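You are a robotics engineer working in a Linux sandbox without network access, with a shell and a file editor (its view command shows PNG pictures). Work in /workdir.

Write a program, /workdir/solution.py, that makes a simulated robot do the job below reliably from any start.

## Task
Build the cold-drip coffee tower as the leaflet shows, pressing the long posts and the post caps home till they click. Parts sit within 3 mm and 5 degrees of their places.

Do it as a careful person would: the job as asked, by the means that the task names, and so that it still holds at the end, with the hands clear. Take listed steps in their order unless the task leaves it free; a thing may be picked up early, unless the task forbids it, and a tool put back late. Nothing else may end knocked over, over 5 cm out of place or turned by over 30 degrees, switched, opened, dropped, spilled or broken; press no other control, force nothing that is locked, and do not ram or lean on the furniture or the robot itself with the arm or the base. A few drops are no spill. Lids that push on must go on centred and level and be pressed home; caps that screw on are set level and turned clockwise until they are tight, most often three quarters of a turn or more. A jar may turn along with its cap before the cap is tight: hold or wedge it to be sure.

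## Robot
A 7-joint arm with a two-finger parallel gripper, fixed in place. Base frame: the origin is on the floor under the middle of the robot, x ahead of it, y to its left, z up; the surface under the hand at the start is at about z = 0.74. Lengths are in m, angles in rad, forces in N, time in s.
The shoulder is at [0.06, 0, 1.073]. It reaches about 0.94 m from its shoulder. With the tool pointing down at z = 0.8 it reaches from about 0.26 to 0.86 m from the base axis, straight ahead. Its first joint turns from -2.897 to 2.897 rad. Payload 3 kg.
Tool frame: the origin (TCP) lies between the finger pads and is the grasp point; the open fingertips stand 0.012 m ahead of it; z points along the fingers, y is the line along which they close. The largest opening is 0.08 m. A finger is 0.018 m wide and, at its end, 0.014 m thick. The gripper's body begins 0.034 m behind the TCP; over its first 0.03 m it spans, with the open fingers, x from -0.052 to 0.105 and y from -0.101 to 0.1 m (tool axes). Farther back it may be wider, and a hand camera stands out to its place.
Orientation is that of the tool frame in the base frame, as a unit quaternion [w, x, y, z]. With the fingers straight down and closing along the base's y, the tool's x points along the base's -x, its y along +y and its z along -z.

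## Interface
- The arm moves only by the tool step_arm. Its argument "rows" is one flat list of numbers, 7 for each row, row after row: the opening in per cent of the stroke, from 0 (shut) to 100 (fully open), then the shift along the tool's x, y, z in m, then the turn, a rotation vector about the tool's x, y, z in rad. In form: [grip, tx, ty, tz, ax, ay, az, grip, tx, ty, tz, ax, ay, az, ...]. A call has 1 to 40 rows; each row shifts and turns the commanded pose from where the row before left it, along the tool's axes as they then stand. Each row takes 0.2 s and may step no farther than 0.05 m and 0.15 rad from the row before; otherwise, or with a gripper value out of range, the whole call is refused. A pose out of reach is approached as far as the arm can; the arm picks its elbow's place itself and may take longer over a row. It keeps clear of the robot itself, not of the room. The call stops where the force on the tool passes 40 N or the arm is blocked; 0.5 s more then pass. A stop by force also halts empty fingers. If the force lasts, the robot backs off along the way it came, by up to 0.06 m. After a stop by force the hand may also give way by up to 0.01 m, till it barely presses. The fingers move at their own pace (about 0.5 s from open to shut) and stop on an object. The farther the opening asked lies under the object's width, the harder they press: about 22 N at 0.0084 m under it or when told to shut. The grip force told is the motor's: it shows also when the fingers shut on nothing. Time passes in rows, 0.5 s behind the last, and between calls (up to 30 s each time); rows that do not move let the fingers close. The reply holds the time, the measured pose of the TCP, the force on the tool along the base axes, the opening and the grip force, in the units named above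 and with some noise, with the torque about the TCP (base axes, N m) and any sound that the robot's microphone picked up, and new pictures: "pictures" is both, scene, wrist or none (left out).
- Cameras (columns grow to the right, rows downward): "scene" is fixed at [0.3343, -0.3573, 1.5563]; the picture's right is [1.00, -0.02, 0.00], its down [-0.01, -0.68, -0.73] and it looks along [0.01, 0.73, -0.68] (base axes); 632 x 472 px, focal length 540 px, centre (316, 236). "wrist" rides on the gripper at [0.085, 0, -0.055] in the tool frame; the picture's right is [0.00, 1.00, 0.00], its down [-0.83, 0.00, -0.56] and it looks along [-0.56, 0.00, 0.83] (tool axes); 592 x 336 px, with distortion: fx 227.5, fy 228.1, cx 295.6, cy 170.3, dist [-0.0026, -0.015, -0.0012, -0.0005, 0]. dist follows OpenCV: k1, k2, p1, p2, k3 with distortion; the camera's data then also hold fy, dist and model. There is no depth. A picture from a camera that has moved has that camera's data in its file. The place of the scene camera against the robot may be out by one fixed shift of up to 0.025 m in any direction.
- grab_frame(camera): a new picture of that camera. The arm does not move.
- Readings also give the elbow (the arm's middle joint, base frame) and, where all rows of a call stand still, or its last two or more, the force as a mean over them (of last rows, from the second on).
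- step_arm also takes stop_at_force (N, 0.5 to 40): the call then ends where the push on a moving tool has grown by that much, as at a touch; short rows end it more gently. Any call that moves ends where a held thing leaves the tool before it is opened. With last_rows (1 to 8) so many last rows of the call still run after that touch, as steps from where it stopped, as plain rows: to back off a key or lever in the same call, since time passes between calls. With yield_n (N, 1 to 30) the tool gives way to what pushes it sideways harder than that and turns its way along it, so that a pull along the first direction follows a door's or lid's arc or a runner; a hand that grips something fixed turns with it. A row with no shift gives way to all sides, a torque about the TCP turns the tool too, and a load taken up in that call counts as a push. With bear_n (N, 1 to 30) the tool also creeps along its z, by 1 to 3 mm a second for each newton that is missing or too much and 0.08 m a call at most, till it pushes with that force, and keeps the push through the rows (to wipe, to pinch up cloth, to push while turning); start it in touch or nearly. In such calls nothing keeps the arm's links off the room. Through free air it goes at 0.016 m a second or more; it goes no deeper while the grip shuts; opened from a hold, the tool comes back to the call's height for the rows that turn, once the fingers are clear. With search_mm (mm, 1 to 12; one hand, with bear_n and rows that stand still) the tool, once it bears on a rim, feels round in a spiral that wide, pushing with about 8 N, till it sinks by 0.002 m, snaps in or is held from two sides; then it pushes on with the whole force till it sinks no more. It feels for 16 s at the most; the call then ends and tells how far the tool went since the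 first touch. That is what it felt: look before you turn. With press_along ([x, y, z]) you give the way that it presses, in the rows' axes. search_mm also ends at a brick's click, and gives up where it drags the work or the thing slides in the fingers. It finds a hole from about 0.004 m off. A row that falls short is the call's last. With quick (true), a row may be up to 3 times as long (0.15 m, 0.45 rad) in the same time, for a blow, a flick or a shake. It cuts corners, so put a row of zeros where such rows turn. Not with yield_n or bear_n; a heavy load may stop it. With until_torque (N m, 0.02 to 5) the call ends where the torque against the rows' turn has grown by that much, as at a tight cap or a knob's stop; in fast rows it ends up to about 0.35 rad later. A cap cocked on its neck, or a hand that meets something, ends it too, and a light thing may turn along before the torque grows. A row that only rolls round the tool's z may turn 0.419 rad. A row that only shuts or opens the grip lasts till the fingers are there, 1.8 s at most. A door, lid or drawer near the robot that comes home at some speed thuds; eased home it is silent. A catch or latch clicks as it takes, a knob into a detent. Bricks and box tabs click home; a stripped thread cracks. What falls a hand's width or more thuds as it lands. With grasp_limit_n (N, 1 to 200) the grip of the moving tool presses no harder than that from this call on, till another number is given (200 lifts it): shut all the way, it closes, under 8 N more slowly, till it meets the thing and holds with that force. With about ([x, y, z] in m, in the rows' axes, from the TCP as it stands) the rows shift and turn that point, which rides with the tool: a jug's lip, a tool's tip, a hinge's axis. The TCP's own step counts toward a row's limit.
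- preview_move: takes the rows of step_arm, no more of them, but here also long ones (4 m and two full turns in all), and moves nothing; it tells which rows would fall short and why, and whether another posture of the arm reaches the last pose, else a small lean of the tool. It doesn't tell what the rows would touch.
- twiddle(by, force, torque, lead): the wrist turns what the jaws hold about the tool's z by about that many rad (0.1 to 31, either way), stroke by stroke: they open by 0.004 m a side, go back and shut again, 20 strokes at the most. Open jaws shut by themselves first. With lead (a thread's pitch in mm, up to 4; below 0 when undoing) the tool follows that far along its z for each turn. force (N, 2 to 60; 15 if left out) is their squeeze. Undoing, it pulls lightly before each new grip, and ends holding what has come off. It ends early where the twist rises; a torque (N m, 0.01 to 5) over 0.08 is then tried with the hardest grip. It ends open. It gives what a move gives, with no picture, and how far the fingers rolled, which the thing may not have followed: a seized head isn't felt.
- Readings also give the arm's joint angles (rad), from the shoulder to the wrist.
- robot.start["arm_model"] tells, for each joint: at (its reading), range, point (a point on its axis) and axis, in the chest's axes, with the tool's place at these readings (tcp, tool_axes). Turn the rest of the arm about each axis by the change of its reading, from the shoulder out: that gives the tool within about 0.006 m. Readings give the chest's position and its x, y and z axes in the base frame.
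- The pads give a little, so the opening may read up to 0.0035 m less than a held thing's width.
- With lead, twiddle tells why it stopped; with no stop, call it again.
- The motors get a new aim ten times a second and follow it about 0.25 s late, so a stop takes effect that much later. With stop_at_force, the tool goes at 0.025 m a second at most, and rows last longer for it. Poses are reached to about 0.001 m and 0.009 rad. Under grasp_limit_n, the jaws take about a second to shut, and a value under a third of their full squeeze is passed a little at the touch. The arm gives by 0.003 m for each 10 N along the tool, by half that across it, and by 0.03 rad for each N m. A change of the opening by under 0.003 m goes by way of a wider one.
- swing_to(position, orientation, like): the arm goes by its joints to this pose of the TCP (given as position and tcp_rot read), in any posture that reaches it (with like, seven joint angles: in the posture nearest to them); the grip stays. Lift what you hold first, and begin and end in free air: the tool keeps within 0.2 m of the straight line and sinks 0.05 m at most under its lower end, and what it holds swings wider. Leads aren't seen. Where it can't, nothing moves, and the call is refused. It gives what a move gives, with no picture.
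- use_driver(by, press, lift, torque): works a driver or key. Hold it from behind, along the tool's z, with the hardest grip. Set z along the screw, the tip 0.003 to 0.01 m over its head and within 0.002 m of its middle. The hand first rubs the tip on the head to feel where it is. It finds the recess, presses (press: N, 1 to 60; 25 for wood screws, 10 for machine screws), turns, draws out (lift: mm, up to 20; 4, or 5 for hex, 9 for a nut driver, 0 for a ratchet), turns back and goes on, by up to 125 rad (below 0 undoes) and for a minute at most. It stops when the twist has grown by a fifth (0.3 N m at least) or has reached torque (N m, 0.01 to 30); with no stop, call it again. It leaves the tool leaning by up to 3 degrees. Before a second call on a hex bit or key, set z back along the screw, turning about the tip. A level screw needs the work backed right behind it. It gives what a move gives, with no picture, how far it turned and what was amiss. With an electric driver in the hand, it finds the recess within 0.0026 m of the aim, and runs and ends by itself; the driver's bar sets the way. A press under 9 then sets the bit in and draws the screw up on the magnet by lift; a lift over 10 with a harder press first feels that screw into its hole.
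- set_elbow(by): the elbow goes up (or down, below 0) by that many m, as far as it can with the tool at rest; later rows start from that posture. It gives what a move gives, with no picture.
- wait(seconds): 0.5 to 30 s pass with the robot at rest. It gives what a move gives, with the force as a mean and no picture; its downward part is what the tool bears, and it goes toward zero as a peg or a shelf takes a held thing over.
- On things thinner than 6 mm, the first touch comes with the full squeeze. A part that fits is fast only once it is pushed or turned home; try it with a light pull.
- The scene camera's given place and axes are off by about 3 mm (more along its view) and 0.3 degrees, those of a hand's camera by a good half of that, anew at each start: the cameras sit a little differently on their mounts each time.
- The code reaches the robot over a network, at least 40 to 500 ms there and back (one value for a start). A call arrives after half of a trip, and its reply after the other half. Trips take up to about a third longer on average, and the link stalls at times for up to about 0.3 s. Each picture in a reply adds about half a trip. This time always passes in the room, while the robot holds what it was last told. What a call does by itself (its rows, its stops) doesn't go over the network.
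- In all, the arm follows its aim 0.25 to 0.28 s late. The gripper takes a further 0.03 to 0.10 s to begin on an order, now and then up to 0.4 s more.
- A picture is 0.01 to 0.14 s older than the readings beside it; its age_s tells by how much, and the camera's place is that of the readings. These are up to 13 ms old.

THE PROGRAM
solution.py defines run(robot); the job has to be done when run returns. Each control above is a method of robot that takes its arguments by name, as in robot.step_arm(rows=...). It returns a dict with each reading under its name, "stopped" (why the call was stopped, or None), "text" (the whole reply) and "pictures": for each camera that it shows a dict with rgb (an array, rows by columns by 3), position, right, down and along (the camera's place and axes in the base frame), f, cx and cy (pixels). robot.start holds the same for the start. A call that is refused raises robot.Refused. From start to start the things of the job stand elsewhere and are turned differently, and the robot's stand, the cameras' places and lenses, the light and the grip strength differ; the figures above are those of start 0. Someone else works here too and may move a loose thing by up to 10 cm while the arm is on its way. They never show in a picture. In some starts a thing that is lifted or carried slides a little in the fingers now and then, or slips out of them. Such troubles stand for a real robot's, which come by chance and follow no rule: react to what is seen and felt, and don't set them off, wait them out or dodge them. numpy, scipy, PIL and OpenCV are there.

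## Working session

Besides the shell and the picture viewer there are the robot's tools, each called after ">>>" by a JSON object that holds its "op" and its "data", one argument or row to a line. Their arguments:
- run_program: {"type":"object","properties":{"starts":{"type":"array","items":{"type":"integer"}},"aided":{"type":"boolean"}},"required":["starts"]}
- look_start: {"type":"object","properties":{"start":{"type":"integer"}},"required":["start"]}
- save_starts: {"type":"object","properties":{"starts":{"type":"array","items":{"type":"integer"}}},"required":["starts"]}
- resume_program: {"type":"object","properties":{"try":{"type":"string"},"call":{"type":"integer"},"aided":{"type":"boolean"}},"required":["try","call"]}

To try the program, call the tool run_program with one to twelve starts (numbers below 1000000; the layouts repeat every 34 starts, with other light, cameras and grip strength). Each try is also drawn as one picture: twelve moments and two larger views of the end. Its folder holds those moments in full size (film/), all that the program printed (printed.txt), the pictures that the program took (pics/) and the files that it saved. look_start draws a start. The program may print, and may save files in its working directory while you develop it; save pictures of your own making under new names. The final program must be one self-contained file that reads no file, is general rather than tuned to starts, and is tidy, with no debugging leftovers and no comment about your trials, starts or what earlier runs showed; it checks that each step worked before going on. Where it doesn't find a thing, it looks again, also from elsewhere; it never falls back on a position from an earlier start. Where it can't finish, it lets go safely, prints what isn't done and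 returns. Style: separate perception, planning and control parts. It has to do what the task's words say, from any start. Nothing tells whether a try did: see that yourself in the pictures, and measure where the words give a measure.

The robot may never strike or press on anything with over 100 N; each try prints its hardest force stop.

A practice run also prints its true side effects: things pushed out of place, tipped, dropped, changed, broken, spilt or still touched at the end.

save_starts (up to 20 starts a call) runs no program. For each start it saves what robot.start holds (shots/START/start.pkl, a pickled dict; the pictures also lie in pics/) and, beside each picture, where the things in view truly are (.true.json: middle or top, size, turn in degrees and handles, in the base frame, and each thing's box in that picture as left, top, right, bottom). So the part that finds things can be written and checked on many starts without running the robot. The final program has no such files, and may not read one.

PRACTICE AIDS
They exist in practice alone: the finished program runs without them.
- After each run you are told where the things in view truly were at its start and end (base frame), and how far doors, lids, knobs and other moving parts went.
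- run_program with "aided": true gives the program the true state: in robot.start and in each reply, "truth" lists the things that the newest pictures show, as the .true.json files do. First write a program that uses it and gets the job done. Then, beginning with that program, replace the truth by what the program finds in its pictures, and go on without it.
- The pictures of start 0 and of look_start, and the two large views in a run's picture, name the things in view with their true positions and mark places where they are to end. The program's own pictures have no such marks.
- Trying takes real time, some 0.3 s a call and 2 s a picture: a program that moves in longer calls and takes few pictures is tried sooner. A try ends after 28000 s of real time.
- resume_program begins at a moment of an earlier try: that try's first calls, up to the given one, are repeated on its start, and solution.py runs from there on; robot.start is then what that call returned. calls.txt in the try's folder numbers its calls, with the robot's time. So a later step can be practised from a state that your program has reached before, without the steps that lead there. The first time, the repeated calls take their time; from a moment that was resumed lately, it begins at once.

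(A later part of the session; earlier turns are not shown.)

```bash
cd /workdir; cat src/g_arm.py src/h_job.py
```

```text
# ============================================================== control

class Trouble(Exception):
    """A step did not work."""


class Dropped(Trouble):
    """The part has left the fingers."""


class Lost(Exception):
    """A part that the job needs cannot be found."""


class Arm:
    """Moves the tool, and keeps track of what it was told and of what it felt and heard."""

    def __init__(self, robot):
        self.robot = robot
        self.clicks = 0     # joints heard to click home, less those heard to come loose
        self.note(robot.start)
        self.aim = self.tool
        self.jaws = STROKE

    def note(self, reply):
        self.reply = reply
        w, x, y, z = reply['tcp_rot']
        self.tool = Pose(reply['position'], Rotation.from_quat([x, y, z, w]).as_matrix())
        self.force = np.array(reply.get('mean force', reply['contact_force']))
        self.opening = reply['grip_width']
        for line in reply['text'].splitlines():
            if line.startswith('heard:'):
                self.clicks += line.count('snap') - line.count('pop')

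    def rows(self, poses):
        rows = []
        for last, pose in zip([self.aim] + poses, poses):
            step = last.inverse() @ pose
            rows += [100 * self.jaws / STROKE, *step.p, *turn_of(step.R)]
        return [float(number) for number in rows]

    def can_follow(self, poses):
        """Whether the arm's joints would let the tool go through the poses."""
        picked = np.unique(np.linspace(0, len(poses) - 1, 38).round().astype(int))
        try:
            return 'row' not in self.robot.preview_move(rows=self.rows([poses[i] for i in picked])).get('would fall short', '')
        except self.robot.Refused:
            return False

    def send(self, poses, **options):
        """One call with a row for each pose. Tells whether it ended at a touch that was asked for."""
        try:
            self.note(self.robot.step_arm(rows=self.rows(poses), **options))
        except self.robot.Refused as refusal:
            raise Trouble(f'the arm refused a move ({refusal})') from refusal
        began, self.aim = self.aim, poses[-1]
        stopped = self.reply['stopped']
        if stopped and 'as was asked' in self.reply['text']:
            way = unit(self.aim.p - began.p)
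            self.aim = Pose(began.p + way * (way @ (self.tool.p - began.p)), began.R)
            return True
        if stopped or 'out of reach' in self.reply['text']:
            self.aim = self.tool
            if 'left the tool' in self.reply['text']:
                raise Dropped('the part slipped out of the fingers')
            raise Trouble(f'the arm was stopped ({stopped or "out of reach"})')
        return False

    def steps(self, poses, stride):
        steps = []
        for last, pose in zip([self.aim] + poses, poses):
            count = int(max(norm(pose.p - last.p) / stride, norm(turn_of(last.R.T @ pose.R)) / 0.14)) + 1
            steps += [between(last, pose, (k + 1) / count) for k in range(count)]
        return steps

    def move(self, *poses, stride=0.04, rest=0, **options):
        """Goes through the poses in free air."""
        steps = self.steps(list(poses), stride) + [poses[-1]] * rest
        while len(steps) > 40:
            self.send(steps[:30])
            self.raise_elbow()
            steps = steps[30:]
        self.send(steps, **options)

    def raise_elbow(self):
        """Turns of the wrist make the elbow swing aside and down. This brings it back to where the plans take it to be."""
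        if self.reply['elbow'][2] < arm_joints(self.tool)[1][2] - 6 * MM:
            self.note(self.robot.set_elbow(by=0.3))

    @property
    def twisted(self):
        angles = self.reply['joint angles']
        return abs(angles[2]) > 1.2 or abs(angles[4]) > 2.0

    def swing_to(self, pose):
        """Swings the arm by its joints to a pose, in the posture in which all its hinges are level."""
        x, y, z, w = Rotation.from_matrix(pose.R).as_quat().tolist()
        like = [azimuth(pose.p), 0.0, 0.0, 1.8, 0.0, 1.3, 0.0]
        with suppress(self.robot.Refused):
            self.note(self.robot.swing_to(position=pose.p.tolist(), orientation=[w, x, y, z], like=like))
            self.aim = self.tool

    def climb(self, height):
        """Feels its way up toward that height, a stretch at a time where the joints are at their ends."""
        for _ in range(25):
            with suppress(Trouble):
                self.feel(max(height - self.tool.p[2], 0) * UP, 12, stride=0.01)
                break

    def feel(self, shift, force, stride=0.002):
        """Goes straight on, slowly, until the shift is made or the tool meets that force. Tells whether it did."""
        steps = self.steps([self.aim.shifted(shift)], stride) if norm(shift) > 0.5 * MM else []
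        return any(self.send(steps[k:k + 40], stop_at_force=force) for k in range(0, len(steps), 40))

    def correct(self, pose, share=1.0):
        """Makes the move that the readings show to be left to a pose nearby, or a share of it."""
        self.move(Pose(self.aim.p + share * (pose.p - self.tool.p),
                       rotation(share * turn_of(pose.R @ self.tool.R.T)) @ self.aim.R), stride=0.02, rest=1)

    def sink_to(self, pose, force):
        """Goes level to over a pose nearby and feels its way down to it. Tells whether it met something."""
        down = max(self.tool.p[2] - pose.p[2], 0) * UP
        self.correct(pose.shifted(down))
        return self.feel(-down, force, stride=0.005)

    def settle_at(self, pose, tolerance):
        for share in (1.0, 0.7, 0.6, 0.5):
            left = pose.p - self.tool.p
            if norm(left * [1, 1, 0.5]) < tolerance and norm(turn_of(pose.R @ self.tool.R.T)) < 0.008:
                break
            self.correct(pose, share)

    def set_jaws(self, opening):
        self.jaws = min(opening, STROKE)
        self.send([self.aim])

    def picture(self, *poses, stride=0.04):
        """What the hand camera shows once the tool has gone through the poses and come to rest."""
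        self.move(*(poses or [self.aim]), stride=stride, rest=3 if poses else 0, pictures='wrist')
        return self.reply['pictures']['wrist']


# ============================================================== the job

LOOK_HEIGHT = 15 * MM
CLOSE_REACHES = (12, 8, 5, 3, 2, 1.5)
TOUCH, NUDGE = 3.5, 8
CLICK_FORCES, REFIT_FORCES = (14, 22, 30), (3.5, 8, 3.5, 14, 3.5, 22)
PROBES = (1, 4, 6, 8)   # how often a part is tried in its seat after each new look at it
SETBACKS = 14


class Builder:
    def __init__(self, robot):
        self.arm, self.bench = Arm(robot), Bench()
        self.scene = View(robot.start['pictures']['scene'])
        self.correction = np.zeros(6)   # of the hand camera's place
        self.held = None                # the part in the fingers, its pose in the tool's axes
        self.way = None                 # the transfer for which it was taken
        self.slid = 0.0                 # how far it has been seen to slide down since
        self.changed = True             # whether parts have come to new places since the last look ahead
        self.sweeps = 0                 # how often the table has been searched, each time from a little elsewhere

    # ---------------------------------------------------------- getting about

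    def load(self):
        balls = fingers(self.arm.jaws if self.held is None else self.arm.opening)
        return balls if self.held is None else np.vstack([balls, carried(self.held.kind, self.held.pose)])

    def raised(self, pose, margin):
        """The pose, as much higher as it takes for the arm and its load to be clear of everything."""
        balls = np.vstack([robot_balls(pose), placed(self.load(), pose)])
        return pose.shifted(rise_needed(balls, obstacles(self.bench), margin) * UP)

    def route_to(self, goal):
        """Poses that lead to the goal, straight or else by way of a high place; None if there are none."""
        def leg(start, end):
            return route(start, end, obstacles(self.bench), self.load(), low=self.held is not None)

        direct, high = leg(self.arm.aim, goal), resting_pose(azimuth(self.arm.aim.p + goal.p - SHOULDER))
        legs = [direct] if direct else [leg(self.arm.aim, high), leg(high, goal)]
        return list(chain(*legs)) if all(legs) else None

    def unwind(self):
        """Steep grips can leave the arm twisted. This undoes that, high over the table and with the hand empty."""
        if self.held is None and self.arm.twisted:
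            high = resting_pose(azimuth(self.arm.tool.p))
            way = self.route_to(high)
            if way and self.arm.can_follow(way):
                self.arm.move(way[0], *way)
            else:
                self.arm.climb(min(high.p[2], self.arm.tool.p[2] + headroom(self.arm.tool)))
            self.arm.swing_to(high)

    def travel(self, *goals):
        """Goes up, across and down to the first of the goals that it can get to, feeling its way on the last stretch."""
        self.unwind()
        poses = next(filter(None, map(self.route_to, goals)), None)
        if poses is None:
            raise Trouble('the arm has no clear way')
        self.arm.move(poses[0], *poses[:-1])
        self.arm.raise_elbow()
        if self.arm.feel(poses[-1].p - self.arm.aim.p, 5, stride=0.005):
            raise Trouble('the hand met something on its way down')

    def choose(self, ways):
        """The first of the transfers that the arm can make from here, or None."""
        self.unwind()
        for way in ways:
            if max(abs(way.take.pitch), abs(way.put.pitch)) < 25 * DEG:
                return way
            approach = self.route_to(way.path[0])
            if approach and self.arm.can_follow(approach + way.path):
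                return way
        return None

    # ---------------------------------------------------------- looking

    def view(self, *poses):
        return View(self.arm.picture(*poses), self.arm.tool, self.arm.opening, self.correction)

    def views_from(self, poses):
        """A view from each pose, or from over it, with the empty hand. Poses that it cannot get to are left out."""
        views = []
        for pose in poses:
            self.unwind()
            way = self.route_to(self.raised(within_reach(pose), 0.04))
            if way:
                self.arm.move(way[0])
                self.arm.jaws = 4 * MM
                views.append(self.view(*way))
                self.arm.raise_elbow()
        return views

    def find_base(self):
        """Roughly where the base is: from the scene camera, or else by looking round."""
        guesses = Chart([self.scene], SHOULDER, 0.9).guesses(BASE, 1)
        ahead = azimuth(self.arm.tool.p)
        for turn in (0, -70, 70):
            if not guesses:
                views = self.views_from(survey_poses(polar(0.55, ahead + turn * DEG, TABLE))[0])
                guesses = Chart(views, SHOULDER, 0.9).guesses(BASE, 1)
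        if not guesses:
            raise Trouble('the tower base is nowhere to be seen')
        return guesses[0][0]

    def survey(self):
        """Looks over the whole table, calibrates the hand camera on the base, and finds the parts."""
        middle = self.find_base()
        near, between_rows, far = survey_poses(middle)
        views = self.views_from(near + between_rows)
        twins = self.views_from([pose.nudged([0, shift, 0, 0, 0, 0]) for pose in far for shift in (-0.015, 0.015)])
        views += twins[::2]
        seen = views
        for _ in range(3):
            middle = next((point for point, _ in Chart(seen, middle, 0.25).guesses(BASE, 1)), middle)
            seen = self.views_from(poses_round(middle, 0.24))
            base = with_sockets(seen, Part(BASE, standing(middle)))
            self.correction, base.pose, fit = calibrate(seen + best_views(views, base, 4), base)
            if fit.support > 0.6:
                break
        else:
            raise Trouble('the tower base could not be measured')
        for view in views + twins + seen:
            view.camera = view.given.nudged(self.correction)
        self.bench.tower = [base]
        self.bench.take_in(Chart(views + seen, middle, 0.7))
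        self.bench.clutter = clutter_in(zip(twins[::2], twins[1::2]), self.bench.parts)
        self.search(views + seen)
        self.bench.clutter = clutter_in(zip(twins[::2], twins[1::2]), self.bench.parts)
        self.bench.spots = Chart(views + seen, middle, 0.7).table_points(self.bench.parts)

    def search(self, views=()):
        """Looks over the whole table, from two sides if need be, for whatever is missing."""
        middle, views = self.bench.tower[0].pose.p, list(views)
        for turned in (np.pi, 0.0):
            if self.bench.missing():
                self.sweeps += 1
                views += self.views_from([pose for row in survey_poses(middle, turned + 0.3 * np.sin(self.sweeps)) for pose in row])
                self.bench.take_in(Chart(views, middle, 0.7))
        self.find_strays(views, middle, 0.7)

    def find_strays(self, views, middle, half):
        """Seeks the missing parts in any pose, and goes to have a close look at each that the views suggest."""
        for kind in self.bench.missing():
            part = self.bench.stray(views, kind, middle, half)
            if part:
                closer = self.views_from(poses_round(part.middle, part.middle[2] - TABLE + 0.17))
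                part = find_astray(closer + best_views(views, part, 2), kind, self.bench.parts, poses_near(part))
            if part:
                self.bench.take_back(part)

    def review(self, place):
        """Looks round a place where something went wrong, and finds the parts that are no longer where they were."""
        bench = self.bench
        views = self.views_from(poses_round(place, 0.26))
        if norm(flat(place - bench.tower[0].pose.p)) < 0.15 and not bench.follow_tower(views):
            views += self.views_from(poses_round(bench.tower[0].pose.p, 0.4))
            if not bench.follow_tower(views):
                raise Trouble('the tower is nowhere to be seen')
        bench.check(views, place)
        bench.take_in(Chart(views, place, 0.25))
        self.find_strays(views, place, 0.25)
        self.search()
        self.changed = True

    def measure_tower(self, view):
        """Follows the tower if the view shows it to have slid a little."""
        held = [Part(self.held.kind, view.tool @ self.held.pose)] if self.held else []
        motion, fit = locate([view], self.bench.tower, self.bench.loose + held, 2 * MM, 0.02, CLOSE_REACHES[1:])
        if fit.count > 60:
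            if fit.support < 0.4:
                raise Trouble('the tower is not where it was')
            self.bench.move_tower(motion)

    def regrasp(self, grasp):
        self.slid += max(self.arm.tool(self.held.pose.p)[2] - self.arm.tool(grasp.p)[2], 0)
        self.held.pose = grasp

    def measure_grasp(self, *poses):
        view = self.view(*poses)
        self.regrasp(locate_in_hand(view, self.held.kind, self.held.pose))
        return view

    # ---------------------------------------------------------- handling

    def take(self, way):
        """Looks at the part once more from just over it, grips it and lifts it."""
        part, kind, arm = way.part, way.part.kind, self.arm
        tool = way.take.on(part)
        over = (columns_of([part])[:, 2].max() + LOOK_HEIGHT + way.take.depth - tool.p[2]) * UP
        arm.jaws = way.take.opening(jaw_gap(part))
        self.travel(tool.shifted(over))
        turns = kind is SHELF or not part.upright
        motion, fit = locate([self.view()], [part], self.bench.parts, 4 * MM, 0.03 * turns, CLOSE_REACHES)
        if fit.support < 0.45:
            raise Trouble(f'the {kind.name} is not where it was')
        part.pose = motion @ part.pose
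        way.take.yaw += motion.yaw
        tool = way.take.on(part)
        if arm.sink_to(tool, TOUCH):
            if arm.tool.p[2] > tool.p[2] + 4 * MM:
                raise Trouble(f'the fingers met something over the {kind.name}')
            tool = at_height(tool, arm.tool.p[2] + 1.5 * MM)
        arm.settle_at(tool, 1.0 * MM)
        arm.set_jaws(0)
        if abs(arm.opening + 0.8 * MM - way.take.width) > 2.5 * MM:
            arm.set_jaws(way.take.opening(jaw_gap(part)))
            raise Trouble(f'the fingers did not get hold of the {kind.name}')
        self.held, self.way = Part(kind, squared_up(kind, arm.tool.inverse() @ part.pose)), way
        self.bench.remove(part)
        out, self.slid = way_out(part, self.bench.tower), 0.0
        part.pose = (arm.tool @ self.held.pose if way.take.skew else part.pose).shifted(out)
        self.measure_grasp(*(arm.aim.shifted(share * LIFT * UP) for share in (0.13, 0.33, 0.6, 1)))
        if arm.feel(out, NUDGE, stride=0.005):
            raise Trouble(f'the {kind.name} is caught under the shelf')

    def holding_at(self, goal, grip):
        """The tool's pose, near that grip, at which the held part is at the goal."""
        grasp, R = self.held.pose, hand_down(grip.yaw, grip.pitch)
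        R = swing_between(R @ grasp.axis, goal.axis) @ R
        if self.held.kind is SHELF and self.way.part.upright:
            R = rotation(UP * wrap(goal.yaw - Pose(R=R @ grasp.R).yaw, 120 * DEG)) @ R
        return Pose(goal.p - R @ grasp.p, R)

    def lower_into(self, goal, grip, entry, probes, misses, beyond=4 * MM, slack=1.6 * MM):
        """Lowers the held part to the goal, or up to beyond it, and tells whether it clicked or came within slack of it.

        Where it catches on a rim, the place is added to misses, and the part is lifted and tried a little to the side.
        """
        arm, axes, clicks = self.arm, np.array([heading(grip.yaw), heading(grip.yaw + np.pi / 2)]), self.arm.clicks

        def offset():
            return (arm.tool @ self.held.pose).p - goal.p

        for _ in range(probes):
            start = self.holding_at(goal, grip).shifted((entry + 3 * MM) * UP + next_probe(misses) @ axes)
            if not arm.sink_to(start, TOUCH):
                arm.settle_at(start, 0.6 * MM)
                depth = max(beyond, self.slid * (self.slid > 2.5 * MM))
                for force, stride in ((TOUCH, 2 * MM), (NUDGE, 1 * MM)):
                    arm.feel(-(offset()[2] + depth) * UP, force, stride)
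                    if offset()[2] < 1.6 * MM or arm.clicks > clicks:
                        return True
            self.regrasp(self.held.pose.shifted(slide_in_hand(self.view(), self.held.kind, self.held.pose)))
            if offset()[2] < slack:
                return True
            misses.append(axes @ offset())
            arm.move(arm.aim.shifted(max(entry + 5 * MM - offset()[2], 5 * MM) * UP), stride=0.005, rest=2)
        return False

    def let_go(self):
        """Opens the fingers and draws them up off the part. Returns the part where it was left."""
        part, arm = Part(self.held.kind, self.arm.tool @ self.held.pose), self.arm
        self.held = None
        arm.set_jaws(self.way.put.opening(RELEASE_GAP))
        rise = columns_of([part])[:, 2].max() + 0.025 - arm.aim.p[2]
        higher = np.clip(headroom(arm.aim), rise, rise + 0.035)
        arm.move(arm.aim.shifted(rise * UP), arm.aim.shifted(higher * UP), stride=0.01)
        return part

    def set_down(self, goal, grip, slot=None):
        """Puts the held part on the table, or back in its slot of the rack."""
        entry = self.held.kind.entry * MM if slot else 0.0
        self.travel(self.holding_at(goal, grip).shifted((entry + HOVER) * UP))
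        self.measure_grasp()
        if not slot:
            if not self.arm.sink_to(self.holding_at(goal, grip).shifted(5 * MM * UP), TOUCH):
                self.arm.feel(-(9 * MM + self.slid) * UP, TOUCH)
        elif not self.lower_into(goal, grip, entry, sum(PROBES), []):
            raise Trouble(f'the {self.held.kind.name} does not go back into the rack')
        part = self.let_go()
        self.bench.add(Part(part.kind, goal if slot else Pose(flat(part.pose.p) + goal.p[2] * UP, goal.R), slot))

    def press(self, part, forces, clicks):
        """Presses on a part of the tower with the shut fingers, with each force in turn, until that many joints have clicked."""
        arm, tool = self.arm, pressing_pose(part, self.bench)
        if tool is not None:
            arm.jaws = 0
            self.travel(tool.shifted(8 * MM * UP))
            arm.settle_at(tool.shifted(5 * MM * UP), 1.0 * MM)
            for force in forces:
                if arm.clicks < clicks:
                    arm.feel((tool.p[2] - arm.tool.p[2] - 14 * MM) * UP, force, stride=0.001)
            arm.move(tool.shifted(20 * MM * UP), stride=0.01)

    # ---------------------------------------------------------- the steps

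    def line_up(self, step, way):
        """Brings the held part near its seat, and measures it and the tower in one view. Returns the seat and the grip."""
        hover = self.holding_at(way.goal, way.put).shifted(((step.kind.entry - step.drop) * MM + HOVER) * UP)
        self.travel(self.raised(within_reach(hover.shifted(backdrop_shift(way, hover, self.bench.tower))), 0.02), hover)
        self.measure_tower(self.measure_grasp())
        seat = min(seats(step, self.bench.tower), key=lambda pose: norm(pose.p - way.goal.p))
        grip = replace(way.put, yaw=way.put.yaw + seat.yaw - way.goal.yaw)
        hover = self.holding_at(seat, grip).shifted((step.kind.entry * MM + HOVER) * UP)
        if hover.p[2] > self.arm.tool.p[2] + 3 * MM:
            self.arm.move(self.arm.aim.shifted((hover.p[2] - self.arm.tool.p[2]) * UP))
        return seat, grip

    def fit(self, step, way):
        """Puts the held part into its seat, and looks whether it is there."""
        misses, entry = [], (step.kind.entry - step.drop) * MM
        for probes in PROBES:
            grasp = self.held.pose
            seat, grip = self.line_up(step, way)
            if norm(grasp.p - self.held.pose.p) > 1.5 * MM:
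                misses.clear()
            if self.lower_into(seat.shifted(step.drop * MM * UP), grip, entry, probes, misses,
                               beyond=0.0 if step.drop else 4 * MM, slack=entry / 2 if step.socket else 1.6 * MM):
                break
        else:
            raise Trouble(f'the {step.kind.name} does not go in')
        pose = standing(seat.p, self.let_go().pose.yaw)
        part, view = Part(step.kind, pose), self.view()
        motion, fit = locate([view], [part], self.bench.parts, 1.5 * MM, 0.01 * (step.kind is SHELF))
        if fit.count > 20 and (fit.support < 0.5 or norm(motion(seat.p) - seat.p) > 3 * MM):
            raise Trouble(f'the {step.kind.name} does not sit right')
        self.bench.tower.append(part)
        self.measure_tower(view)
        part.pose = motion @ pose

    def clicks_due(self):
        return sum(step.clicks for step in LEAFLET) - sum(step.clicks for step in steps_left(self.bench.tower))

    def secure(self):
        """Presses on the pillars in turn, as long as a joint that should be home was last heard to be loose."""
        for force in REFIT_FORCES:
            for part in pillar_tops(self.bench.tower):
                if self.arm.clicks < self.clicks_due():
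                    self.press(part, [force], self.clicks_due())

    def move_aside(self, ways):
        """Takes a part to a clear place, by the first of these ways that the arm can make. Tells whether there was one."""
        way = self.choose(ways)
        if way:
            self.take(way)
            self.set_down(way.goal, way.put)
            self.bench.loose[-1].staged = True
            if not (way.part.upright and way.goal.lean < UPRIGHT):
                self.review(self.bench.loose[-1].middle)
        return way is not None

    def shove(self, part):
        """Pushes a lying part to where the hand can take it. Tells whether there was a way."""
        arm = self.arm
        for down, start, end in shoves(part, self.bench):
            arm.jaws = 0
            approach = self.route_to(down)
            if approach and arm.can_follow([*approach, start, end]):
                self.travel(down)
                arm.settle_at(down, 1.0 * MM)
                if not arm.feel(start.p - down.p, TOUCH, stride=0.004):
                    arm.feel(end.p - start.p, TOUCH, stride=0.004)
                arm.move(start, down, stride=0.01)
                self.bench.shunned.append(down)
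                self.review(part.middle + (end.p - start.p) / 2)
                return True
        return False

    def make_way(self, part):
        """Moves a part to where the hand can bring it from, or else what stands in its way. Tells whether it could."""
        bench = self.bench
        if self.move_aside(chain(ways_to_stand(part, bench), ways_to_lay(part, bench))):
            return True
        return any([self.move_aside(ways_to_stand(other, bench)) for other in in_the_way(part, bench)]) or self.shove(part)

    def prepare(self):
        """Sees to one part that has fallen over or is badly placed. Tells whether there was any."""
        bench = self.bench
        for part in [part for part in bench.loose if not part.upright]:
            in_turn = part.kind is steps_left(bench.tower)[0].kind
            by_tower = norm(flat(part.middle - bench.tower[0].pose.p)) < BASE.radius + part.kind.height / 2
            awkward = onward_cost(part, bench) > EASY if in_turn or part.kind.stands else by_tower
            if awkward and not part.staged and self.move_aside(ways_to_lay(part, bench)):
                return True
            if self.move_aside(ways_to_stand(part, bench)):
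                return True
        return any(self.make_way(part) for part in stranded(bench) if not part.staged)

    def advance(self, step):
        """Does the step, or what has to be done before it."""
        if self.bench.tower[-1].kind in (LONG_POST, CAP) and not step.clicks:
            self.secure()
        if self.changed and self.prepare():
            return
        self.changed = False
        wanted = [part for part in self.bench.loose if part.kind is step.kind]
        if not wanted:
            self.search()
            if not any(part.kind is step.kind for part in self.bench.loose):
                raise Lost(f'the {step.kind.name} is nowhere to be seen')
            return
        way = self.choose(ways_to_fit(step, self.bench))
        if way is None:
            if not any(self.make_way(part) for part in wanted):
                raise Trouble(f'the hand cannot get at the {step.kind.name}')
            return
        self.take(way)
        self.arm.clicks = min(self.arm.clicks, self.clicks_due())
        clicks = self.arm.clicks + 1
        self.fit(step, way)
        if step.clicks and self.arm.clicks < clicks:
            self.press(self.bench.tower[-1], CLICK_FORCES, clicks)

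    def free_hand(self):
        """Puts back what is held, and lifts the hand clear."""
        arm = self.arm
        if self.held and arm.opening < self.way.take.width - 5 * MM:
            self.held = None
        self.unwind()
        if arm.feel(self.raised(arm.aim, HOVER).p - arm.aim.p, 12, stride=0.005) and self.held:
            self.let_go()
        if self.held:
            try:
                self.set_down(self.way.part.pose, self.way.take, self.way.part.slot)
            except Trouble as trouble:
                if self.held and not isinstance(trouble, Dropped):
                    arm.feel((TABLE + 0.016 - arm.tool.p[2]) * UP, TOUCH, stride=0.005)
                    self.let_go()
                self.held = None

    def withdraw(self):
        """Takes the hand up and away from the tower."""
        self.travel(resting_pose(azimuth(self.bench.tower[0].pose.p if self.bench.tower else self.arm.tool.p) + 40 * DEG))

    def build(self):
        """Works through the leaflet. After a setback it looks at what has changed and goes on from there."""
        self.survey()
        place, setbacks = None, 0
        for _ in range(len(LEAFLET) + 3 * SETBACKS):
            try:
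                if place is not None:
                    self.free_hand()
                    self.review(place)
                    place = None
                for step in steps_left(self.bench.tower)[:1]:
                    self.advance(step)
                if not steps_left(self.bench.tower):
                    return self.secure()
            except Trouble as trouble:
                print(f'Setback: {trouble}.')
                place = self.arm.tool.p if place is None else place
                setbacks += 1
                if isinstance(trouble, Dropped):
                    self.held = None
                else:
                    self.bench.shunned.append(self.arm.tool)
                if setbacks == SETBACKS:
                    break

    def report(self):
        left = [step.kind.name for step in steps_left(self.bench.tower)]
        if left:
            print(f'Not done: these parts are not in the tower: {", ".join(left)}.')
        if self.arm.clicks < self.clicks_due():
            print('Not done: a post or a cap was not heard to click home.')
        elif not left:
            print('The tower is built.')


def run(robot):
    builder = Builder(robot)
    for stage in (builder.build, builder.free_hand, builder.withdraw):
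        try:
            stage()
        except (Trouble, Lost, robot.Refused) as trouble:
            print(f'Stopped: {trouble}.')
    builder.report()
```

```bash
cd /workdir; cat src/e_find.py
```

```text
def likeness(tints, tint):
    """How well colours agree with a tint, from 0 to 1. Dark and strong colours vary more."""
    chroma = 0.03 + 0.025 * abs(tint[0]) + 0.15 * abs(tint[1])
    spread = np.float32([0.12 + 0.2 * abs(tint[0]), chroma, 0.8 * chroma])
    return np.exp(((tints - np.float32(tint)) / spread) ** 2 @ np.float32([-0.5] * 3))


class Chart:
    """Several views laid onto level planes over one square of the table, to find the parts standing there."""
    CELL = 2 * MM

    def __init__(self, views, middle, half, ground=TABLE):
        self.views, self.ground = views, ground
        self.size = 4 * int(half / self.CELL / 2)
        self.corner = flat(middle) - (self.size - 1) / 2 * self.CELL * np.array([1, 1, 0])

    def laid(self, height, images):
        """The weighted sum of one image for each view, laid onto the plane at that height, and the sum of the weights.

        images(view, lay) gives that image; lay carries one of the view's own onto the plane.
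        """
        steps = (np.arange(self.size // 4) * 4 + 1.5) * self.CELL
        x, y = np.meshgrid(steps, steps)
        points = self.corner + np.dstack([x, y, 0 * x + self.ground + height * MM])
        total, cover = 0, 0
        for view in self.views:
            pixels = view.project(points).clip(-1e4, 1e4).astype(np.float32)
            steep = (unit(view.camera.p - points)[..., 2].clip(0) ** 3).astype(np.float32)
            pixels, steep = (cv2.resize(coarse, (self.size, self.size)) for coarse in (pixels, steep))
            weight = steep * cv2.erode(cv2.remap(view.usable, pixels, None, cv2.INTER_NEAREST), None)
            total = total + weight * images(view, lambda image: cv2.remap(image, pixels, None, cv2.INTER_LINEAR))
            cover = cover + weight
        return total, cover

    def offsets(self, radius):
        steps = np.arange(-int(radius * MM / self.CELL) - 3, int(radius * MM / self.CELL) + 4) * self.CELL / MM
        return (steps[None] + 1j * steps[:, None]).astype(np.complex64)

    def roundness(self, radius, height):
        """How well the edges on a plane lie along a circle round each cell."""
        def directions(view, lay):
            light = lay(view.tint[..., 0])
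            u, v = cv2.Sobel(light, cv2.CV_32F, 1, 0), cv2.Sobel(light, cv2.CV_32F, 0, 1)
            return np.array([u * u - v * v, 2 * u * v]) / (u * u + v * v + 0.03)

        edges, cover = self.laid(height, directions)
        offsets = self.offsets(radius)
        ring = np.exp(-0.5 * ((np.abs(offsets) - radius) / 1.5) ** 2)
        ring /= ring.sum()
        turned = ring * np.exp(2j * np.angle(offsets))
        agreement = cv2.filter2D(edges[0], -1, turned.real.copy()) + cv2.filter2D(edges[1], -1, turned.imag.copy())
        return agreement.clip(0) / (cv2.filter2D(cover, -1, ring) + 0.1)

    def coloured(self, inner, outer, height, tint):
        """How well a ring-shaped area round each cell has that tint."""
        alike, cover = self.laid(height, lambda view, lay: lay(likeness(view.tint, tint)))
        distance = np.abs(self.offsets(outer))
        area = ((distance >= inner) & (distance <= outer)).astype(np.float32)
        area /= area.sum()
        return cv2.filter2D(alike, -1, area).clip(0) / (cv2.filter2D(cover, -1, area) + 0.05)

    def colour(self, kind):
        return np.prod([self.coloured(inner, outer, height + kind.raised, tint)
                        for inner, outer, height, tint in kind.patches], 0) ** (1 / len(kind.patches))

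    def point(self, row, column):
        return self.corner + [column * self.CELL, row * self.CELL, self.ground]

    def table_points(self, parts):
        """Points (x, y, z, distance to the edge) of the table: between the parts, and beside them where it is seen bare."""
        white, cover = self.laid(0, lambda view, lay: lay(np.float32(np.abs(view.tint / [0.35, 0.1, 0.1]).max(2) < 1)))
        cells = np.int32([(point - self.corner)[:2] / self.CELL for part in parts for point in part.pose(part.kind.hull(8))])
        among = cv2.fillConvexPoly(np.zeros(white.shape, np.uint8), cv2.convexHull(cells), 1) > 0
        beside = (ndimage.distance_transform_edt(~among) * self.CELL < 0.13) & (white > 0.7 * cover + 0.05)
        inset = ndimage.distance_transform_edt(among | beside) * self.CELL
        regions = ndimage.label(inset > 0.02)[0]
        rows, columns = 8 * np.array(np.nonzero((regions == np.bincount(regions[regions > 0]).argmax())[::8, ::8]))
        return np.array([(*self.point(row, column), inset[row, column]) for row, column in zip(rows, columns)])

    def guesses(self, kind, most):
        """The likeliest places of a kind on the table, the best first, each with its share of the usual score."""
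        shape = np.mean([self.roundness(radius, height) for radius, height in kind.rings], 0)
        score = shape * self.colour(kind) / kind.usual
        rows, columns = np.nonzero((score == ndimage.maximum_filter(score, 9)) & (score > 0.3))
        best = np.argsort(-score[rows, columns])[:most]
        return [(self.point(rows[i], columns[i]), float(score[rows[i], columns[i]])) for i in best]

    def rack_guesses(self, slots, most):
        """The likeliest poses of a rack in which these slots (kind, u, v) are filled."""
        maps = {kind: np.sqrt(self.colour(kind)) for kind in {kind for kind, _, _ in slots}}
        guesses = []
        for yaw in np.arange(0, 360, 2) * DEG:
            cells = np.round(standing((0, 0, 0), yaw)([(u, v, 0) for _, u, v in slots]) * MM / self.CELL).astype(int)
            score = sum(np.roll(maps[kind], (-y, -x), (0, 1)) for (kind, _, _), (x, y, _) in zip(slots, cells))
            guesses.append((score.max(), standing(self.point(*np.unravel_index(score.argmax(), score.shape)), yaw)))
        scores = np.array([score for score, _ in guesses])
        best = np.argsort(-scores * (scores == ndimage.maximum_filter1d(scores, 9, mode='wrap')))[:most]
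        return [guesses[i][1] for i in best]


def best_views(views, part, most):
    """The views that show a part whole and from nearest."""
    rim = [part.kind.radius * heading(angle) + z * UP for angle in range(6) for z in (0, part.kind.height)]
    merits = [view.sees(view.project(part.pose(rim))).mean() ** 2 / norm(view.camera.p - part.pose.p) for view in views]
    return [views[i] for i in np.argsort(merits)[::-1][:most] if merits[i] > 0]


def with_sockets(views, part):
    """A base or shelf, turned about its axis to where its three sockets break the wood's colour."""
    angles = np.arange(120) * 3 * DEG
    circle = part.pose(part.kind.height * UP + norm(SOCKETS[0]) * MM * np.array([heading(a) for a in angles]))
    total = np.zeros(len(angles))
    for view in views:
        pixels = view.project(circle)
        tints = sample(view.tint, pixels)
        odd = np.linalg.norm(tints - np.median(tints, 0), axis=1).clip(0, 0.6) * view.sees(pixels)
        total += ndimage.gaussian_filter1d(odd, 1, mode='wrap') - ndimage.gaussian_filter1d(odd, 4, mode='wrap')
    return Part(part.kind, part.pose @ standing((0, 0, 0), angles[np.argmax(total.reshape(3, -1).sum(0))]))


def screens_for(view, part, others):
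    """The other parts that may hide some of this one, each with its pose in the camera's axes."""
    to_camera = view.camera.inverse()
    middles = [other.middle - view.camera.p for other in [part, *others]]
    widths = [np.arctan2(np.hypot(other.kind.radius, other.kind.height / 2), 0.8 * norm(middle))
              for other, middle in zip([part, *others], middles)]
    return [(other.kind.lathes, to_camera @ other.pose) for other, middle, width in zip(others, middles[1:], widths[1:])
            if other is not part and unit(middle) @ unit(middles[0]) > np.cos(width + widths[0])]


def locate(views, parts, others=(), spread=4 * MM, swivel=0.0, reaches=(6, 4, 3, 2, 1.5)):
    """Shifts and turns the parts together, level, until they match the views. Returns that motion and the fit."""
    pivot = standing(np.mean([part.pose.p for part in parts], 0))

    def motion(x):
        return pivot.nudged([x[0], x[1], 0, 0, 0, x[2]]) @ pivot.inverse()

    def placing(view, part):
        return lambda x: view.camera.inverse() @ motion(x) @ part.pose

    sightings = [(view, part.kind.lathes, placing(view, part), screens_for(view, part, [*parts, *others]))
                 for view in views for part in parts]
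    fit = fit_edges(sightings, [spread, spread, swivel + 1e-6], reaches)
    return motion(fit.x), fit


def locate_freely(views, part, others, spread, tilt, reaches):
    """Shifts and tilts a part every way until it matches the views. Returns it in its new pose, and the fit."""
    half = Pose(UP * part.kind.height / 2)

    def pose(x):
        return (part.pose @ half).nudged(x) @ half.inverse()

    def placing(view):
        return lambda x: view.camera.inverse() @ pose(x)

    fit = fit_edges([(view, part.kind.lathes, placing(view), screens_for(view, part, others)) for view in views],
                    [spread] * 3 + [tilt, tilt, 0.05 if part.kind is SHELF else 1e-6], reaches)
    return Part(part.kind, pose(fit.x)), fit


def overlaps(part, others):
    return any(norm(flat(part.pose.p - other.pose.p)) < part.kind.radius + other.kind.radius - 6 * MM for other in others)


def identify(chart, wanted, known):
    """As many of the wanted kinds as can be found standing on the table, apart from the parts already known."""
    candidates = []
    for kind in dict.fromkeys(wanted):
        for point, score in chart.guesses(kind, wanted.count(kind) + 8):
            part = Part(kind, standing(point))
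            views = best_views(chart.views, part, 4)
            if views and not overlaps(part, known):
                turns = kind in (BASE, SHELF)
                part = with_sockets(views, part) if turns else part
                motion, fit = locate(views, [part], known, swivel=0.05 * turns, reaches=(3, 2, 1.5))
                if fit.support > 0.55:
                    candidates.append((fit.support + 0.3 * min(score, 1), Part(kind, motion @ part.pose)))
    found = []
    for merit, part in sorted(candidates, key=lambda candidate: -candidate[0]):
        taken = sum(other.kind is part.kind for other in found)
        if merit > 0.85 and taken < wanted.count(part.kind) and not overlaps(part, found):
            found.append(part)
    return found


def identify_rack(chart, slots, known):
    """The pose of the rack with these slots filled, or None."""
    best, support = None, 0.6
    for rack in chart.rack_guesses(slots, 3):
        parts = racked(rack, slots)
        views = best_views(chart.views, parts[len(parts) // 2], 4)
        if views and not any(overlaps(part, known) for part in parts):
            motion, fit = locate(views, parts, known, swivel=0.04, reaches=(4, 3, 2, 1.5))
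            if fit.support > support:
                best, support = motion @ rack, fit.support
    return best


def squared_up(kind, grasp):
    """A round part's pose in the tool's axes once the fingers have closed on it: midway between them, and along them."""
    if kind is SHELF:
        return grasp
    held_at = grasp(UP * grasp.inverse().p[2])
    turn = swing_between(grasp.axis, unit(grasp.axis * [1, 0, 1]))
    return Pose(held_at * [1, 0, 1] + turn @ (grasp.p - held_at), turn @ grasp.R)


FIRM_GRASP = [1 * MM, 1 * MM, 0.2 * MM, 0.006, 0.006]
LOOSE_GRASP = [3 * MM, 3 * MM, 5 * MM, 0.04, 0.04]


def fit_in_hand(view, kind, grasp, spread, reaches):
    tool = view.camera.inverse() @ view.tool
    axes = Pose(R=grasp.R)

    def moved(x):
        return axes.nudged(x) @ axes.inverse() @ grasp

    fit = fit_edges([(view, kind.lathes, lambda x: tool @ moved(x), ())],
                    [*spread, 0.02 if kind is SHELF else 1e-6], reaches)
    return moved(fit.x), fit


def slide_in_hand(view, kind, grasp):
    """The shift, in the tool's axes, by which the view shows a held part to have slid down in the fingers."""
    down = unit(view.tool.R.T @ -UP * [1, 0, 1])
    held_at = UP * grasp.inverse().p[2]

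    def tried(slide, spread):
        pose, fit = fit_in_hand(view, kind, grasp.shifted(slide * down), spread, (7, 5, 3, 2, 1.5))
        slide = (pose(held_at) - grasp(held_at)) @ down
        return fit.witnesses(grasp.R.T @ down * MM) - 0.1 * abs(slide) / MM, slide

    merit, slide = max(tried(slide * MM, [1 * MM, 1 * MM, 1.5 * MM, 0.015, 0.015]) for slide in range(0, 24, 3))
    return slide * down * (merit > 2.2 + 1.05 * tried(0.0, FIRM_GRASP)[0])


def locate_in_hand(view, kind, grasp):
    """Where a held part is in the tool's axes, starting from the grasp last known."""
    grasp = grasp.shifted(slide_in_hand(view, kind, grasp))
    firm, firm_fit = fit_in_hand(view, kind, grasp, FIRM_GRASP, (6, 4, 3, 2, 1.5))
    loose, loose_fit = fit_in_hand(view, kind, grasp, LOOSE_GRASP, (20, 14, 10, 7, 5, 3, 2, 1.5))
    return loose if loose_fit.support > firm_fit.support + 0.1 else firm


def calibrate(views, base):
    """Finds how the hand camera really sits, from views of the base from all sides. Returns that and the base's pose."""
    def pose(x):
        return base.pose.nudged([x[0], x[1], 0, 0, 0, x[2]])

    def placing(view):
        return lambda x: view.given.nudged(x[3:]).inverse() @ pose(x)

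    fit = fit_edges([(view, BASE.lathes, placing(view), ()) for view in views],
                    [4 * MM, 4 * MM, 0.05] + [3 * MM] * 3 + [0.005] * 3, (6, 4, 3, 2, 1.5, 1.5))
    return fit.x[3:], pose(fit.x), fit


def standing_points(first, second):
    """Points of the room, from corners that two nearby views have in common."""
    before, after = (view.rgb.mean(2).astype(np.uint8) for view in (first, second))
    corners = cv2.goodFeaturesToTrack(before, 800, 0.02, 4, mask=cv2.erode(first.usable, np.ones((13, 13))))
    if corners is None:
        return np.zeros((0, 3))
    rays = first.rays(corners)
    guess = second.project(first.camera.p + 0.3 * rays).astype(np.float32)[:, None]
    tracking = dict(winSize=(13, 13), maxLevel=2, flags=cv2.OPTFLOW_USE_INITIAL_FLOW)
    there, tracked, _ = cv2.calcOpticalFlowPyrLK(before, after, corners, guess.copy(), **tracking)
    back = cv2.calcOpticalFlowPyrLK(after, before, there, there - (guess - corners), **tracking)[0]
    others = second.rays(there)
    normal = np.cross(rays, others)
    depth = (np.cross(second.camera.p - first.camera.p, others) * normal).sum(1) / ((normal ** 2).sum(1) + 1e-12)
    points = first.camera.p + depth[:, None] * rays
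    sound = (tracked[:, 0] > 0) & second.sees(there[:, 0]) & (np.linalg.norm(back - corners, axis=2)[:, 0] < 0.5)
    return points[sound & (depth > 0.05) & (np.linalg.norm(second.project(points) - there[:, 0], axis=1) < 0.7)]


def clutter_in(pairs, parts):
    """Whatever else stands up from the table, such as the leaflet, as thin columns (x, y, top, radius)."""
    points = np.vstack([standing_points(*pair) for pair in pairs])
    keep = (points[:, 2] > TABLE + 0.02) & (points[:, 2] < TABLE + 0.3)
    for part in parts:
        keep &= np.hypot(*(points - part.pose.p)[:, :2].T) > part.kind.radius + 0.025
    points = points[keep]
    points = points[(np.linalg.norm(points[:, None] - points, axis=2) < 0.03).sum(1) > 4]
    points = points[np.argsort(-points[:, 2])]
    points = points[np.unique(np.round(points[:, :2] / 0.02), axis=0, return_index=True)[1]]
    return np.c_[points, np.full(len(points), 0.012)]


def evidence(view, kind, known):
    """For each pixel, from -1 to 1: whether it shows a part of this kind that is not yet known.

    That goes by colour. On the flat top of a wooden disc, a wooden part is told by its shading.
    """
    def covered(solids):
        mask = np.zeros(view.usable.shape, np.uint8)
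        for points in map(view.camera.inverse(), solids):
            if points[:, 2].min() > 0.01:
                cv2.fillConvexPoly(mask, cv2.convexHull(view.pixels(points).clip(-1e4, 1e4).astype(np.int32)), 1)
        return mask

    def ring(part, radius, centre=(0, 0, 0)):
        return part.pose([(centre + radius * heading(angle)) * MM + part.kind.height * UP for angle in np.arange(24) * 15 * DEG])

    def hulls(parts):
        return cv2.dilate(covered(part.pose(part.kind.hull(12)) for part in parts), None, iterations=3) > 0

    alike = cv2.dilate(np.max([likeness(view.tint, tint) for tint in kind.tints], 0), None)
    signs = np.clip(3 * alike - 1, -1, 1)
    same = [part for part in known if part.kind.tints & kind.tints]
    discs = [part for part in same if part.kind in (BASE, SHELF)]
    shown = np.where(hulls(same), 0, np.where(hulls(known), signs.clip(0), signs))
    slopes = np.hypot(*np.gradient(cv2.GaussianBlur(view.tint[..., 0], (0, 0), 1.0)))
    shaded = np.minimum(signs, np.clip(cv2.GaussianBlur(slopes, (0, 0), 1.5) / 0.02 - 1, -0.3, 1))
    for disc in discs:
        inner = disc.kind.rings[1][0]
        rims = covered([ring(disc, inner + 6), *(ring(disc, 10, socket) for socket in SOCKETS)])
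        hidden = hulls(part for part in same if part is not disc and part.pose(UP * part.kind.height)[2] > disc.middle[2] + 0.01)
        shown = np.where((cv2.erode(covered([ring(disc, 80)]) & ~rims, None, iterations=2) > 0) & ~hidden, shaded, shown)
        shown = np.where((covered([ring(disc, inner - 10)]) > 0) & ~hidden, signs.clip(-0.3), shown)
    return (shown * view.usable).astype(np.float32)


def directions(spacing):
    """Unit vectors all round, about that many rad apart, among them the level and the upright ones."""
    leans = np.linspace(0, np.pi, 2 * int(np.ceil(np.pi / 2 / spacing)) + 1)
    return np.array([np.sin(lean) * heading(angle) + np.cos(lean) * UP for lean in leans
                     for angle in np.linspace(0, 2 * np.pi, int(2 * np.pi * np.sin(lean) / spacing) + 1, endpoint=False)])


def stray_guesses(views, kind, known, middle, half, ceiling):
    """Poses of any lean in which a part of this kind would fill space that has its colour from all sides, the best first."""
    cell = max(4 * MM, half / 100)
    corner = flat(middle) + [-half, -half, TABLE + cell / 2]
    size = np.array([2 * half, 2 * half, ceiling - TABLE]) // cell
    cells = corner + cell * np.moveaxis(np.indices(size.astype(int), dtype=np.float32), 0, -1)
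    total, count = 0, 0
    for view in views:
        pixels = view.project(cells)
        total, count = total + sample(evidence(view, kind, known), pixels), count + view.sees(pixels)
    cloud = total / (count + 1)

    half_axis = UP * kind.height / 2
    body = kind.hull(6) - half_axis
    body = body[np.hypot(*body.T[:2]) > kind.radius / 2] * [0.7, 0.7, 0.85]
    if kind.height > 2.2 * kind.radius:
        body = np.vstack([body, np.linspace(-0.9, 0.9, 12)[:, None] * half_axis])
    extent = max(kind.radius, kind.height / 2)
    smooth = ndimage.uniform_filter(cloud, 2 * int(0.6 * kind.radius / cell) + 1, mode='nearest').ravel()
    centres = cells.reshape(-1, 3)[np.argsort(-smooth)[:3000]]
    guesses = []
    for axis in directions(min(0.012 / extent, 0.5)):
        turned = pointing((0, 0, 0), axis)
        index = np.clip((centres[:, None] + turned(body) - corner) / cell + 0.5, 0, size - 1).astype(int)
        scores = cloud[index[..., 0], index[..., 1], index[..., 2]].mean(1)
        gap = centres[:, 2] + turned(kind.hull(8) - half_axis)[:, 2].min() - TABLE
        scores = np.where(gap > -cell, scores - 0.1 * np.tanh(gap / 0.02), -1)
        for _ in range(3):
            best = scores.argmax()
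            guesses.append((scores[best], centres[best], axis))
            scores[np.linalg.norm(centres - centres[best], axis=1) < 0.03] = -1
    chosen = []
    for score, centre, axis in sorted(guesses, key=lambda guess: -guess[0]):
        if score > 0.05 and len(chosen) < 90 and sum(norm(centre - other) < 0.03 for other, _ in chosen) < 40:
            chosen.append((centre, axis))
    return [pointing(centre - axis * kind.height / 2, axis) for centre, axis in chosen if kind is not SHELF or axis[2] > 0]


def find_astray(views, kind, known, guesses):
    """The part of that kind that the views show near one of the guessed poses, or None."""
    def refined(part, most, *limits):
        seen = best_views(views, part, most)
        part, fit = locate_freely(seen, with_sockets(seen, part) if kind is SHELF else part, known, *limits)
        twin = any(other.kind is kind and norm(other.middle - part.middle) < 0.01 for other in known)
        return part, fit.support * fit.count / (fit.count + 8) * (not twin)

    rough = sorted((refined(Part(kind, pose), 3, 8 * MM, 0.15, (10, 6, 3, 2)) for pose in guesses), key=lambda pair: -pair[1])
    part, support = max((refined(part, 6, 3 * MM, 0.06, (5, 3, 2, 1.5, 1.5)) for part, _ in rough[:6]),
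                        key=lambda pair: pair[1], default=(None, 0))
    if support < 0.55:
        return None
    return Part(kind, standing(part.pose.p, part.pose.yaw)) if part.pose.lean < 2 * DEG else part


def poses_near(part):
    """Poses that are easily mistaken for that of a part: a little to each side, and end for end."""
    reverse = part.pose.nudged([0, 0, part.kind.height, np.pi, 0, 0])
    return ([part.pose.shifted(shift * 3.5 * MM) for shift in np.vstack([0 * UP, np.eye(3), -np.eye(3)])]
            + [reverse.shifted(shift * MM * reverse.axis) for shift in (-12, 0, 12) if part.kind is not SHELF])


class Bench:
    """What is known to be on the table: the loose parts, the tower from its base up, and other things."""

    def __init__(self):
        self.loose, self.tower = [], []
        self.rack, self.slots = None, list(RACK_SLOTS)
        self.clutter = np.zeros((0, 4))
        self.spots = np.zeros((0, 4))   # points of the table, each with its distance to the edge
        self.shunned = []               # poses of the tool at which something went wrong

    @property
    def parts(self):
        return self.tower + self.loose

    def missing(self):
        return [kind for kind in KINDS for _ in range(kind.count - sum(part.kind is kind for part in self.parts))]

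    def add(self, part):
        self.loose.append(part)
        if part.slot and part.slot not in self.slots:
            self.slots.append(part.slot)

    def remove(self, part):
        self.loose.remove(part)
        self.slots = [slot for slot in self.slots if slot != part.slot]

    def move_tower(self, motion):
        for part in self.tower:
            part.pose = motion @ part.pose

    def take_in(self, chart):
        """Adds the missing parts that stand in the chart, on the table or in the rack."""
        if len(self.slots) > 1 and not any(part.slot for part in self.loose):
            rack = identify_rack(chart, self.slots, self.parts)
            if rack:
                self.rack, self.loose = rack, self.loose + racked(rack, self.slots)
        self.loose += identify(chart, [kind for kind in self.missing() if not kind.raised], self.parts)

    def homes(self, kind):
        """Parts of this kind as they would stand in the empty slots of the rack."""
        empty = [slot for slot in RACK_SLOTS if slot[0] is kind and all(part.slot != slot for part in self.loose)]
        return racked(self.rack, empty) if self.rack else []

    def open_seats(self, kind):
        return [seat for step in steps_left(self.tower)[:1] if step.kind is kind for seat in seats(step, self.tower)]

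    def stray(self, views, kind, middle, half):
        """A missing part of this kind that the views show in any pose, or None."""
        ceiling = max(part.middle[2] for part in self.tower) + 0.12
        guesses = stray_guesses(views, kind, self.parts, middle, half, ceiling)
        return find_astray(views, kind, self.parts, self.open_seats(kind) + [home.pose for home in self.homes(kind)] + guesses)

    def take_back(self, part):
        """Adds a part that was astray: to the tower or the rack if it has fallen into a place there."""
        if any(sits_at(part, seat) for seat in self.open_seats(part.kind)):
            self.tower.append(part)
        else:
            self.add(next((home for home in self.homes(part.kind) if sits_at(part, home.pose)), part))

    def check(self, views, place):
        """Forgets the parts near a place that the views show to be gone. Of the tower, only the uncovered ones count."""
        uncovered = [part for part in self.tower[1:] if not any(
            other.pose.p[2] > part.pose.p[2] + 5 * MM and norm(flat(other.pose.p - part.pose.p)) < other.kind.radius
            for other in self.tower)]
        for part in self.loose + uncovered:
            if norm(flat(part.middle - place)) < 0.2:
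                motion, fit = locate(best_views(views, part, 4), [part], self.parts, swivel=0.03 * (part.kind is SHELF))
                if part in uncovered:
                    if fit.count > 40 and fit.support < 0.35:
                        self.tower.remove(part)
                elif fit.support > 0.5:
                    part.pose = motion @ part.pose
                elif fit.count > 20:
                    self.loose.remove(part)

    def follow_tower(self, views):
        """Finds the tower again, wherever it has been pushed, by its topmost disc. Tells whether it did."""
        disc = [part for part in self.tower if part.kind in (BASE, SHELF)][-1]
        motions = [Pose()]
        for point, _ in Chart(views, disc.pose.p, 0.25, disc.pose.p[2]).guesses(disc.kind, 2):
            yaw = with_sockets(views, Part(disc.kind, standing(point))).pose.yaw
            motions += [standing(point, yaw + turn * DEG) @ disc.pose.inverse() for turn in (0, 120, 240)]
        best, support = None, 0.45
        for motion in motions:
            parts = [Part(part.kind, motion @ part.pose) for part in self.tower]
            further, fit = locate(best_views(views, parts[0], 3), parts, swivel=0.04)
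            if fit.support > support:
                best, support = further @ motion, fit.support + 0.02
        if best:
            self.move_tower(best)
        return best is not None
```

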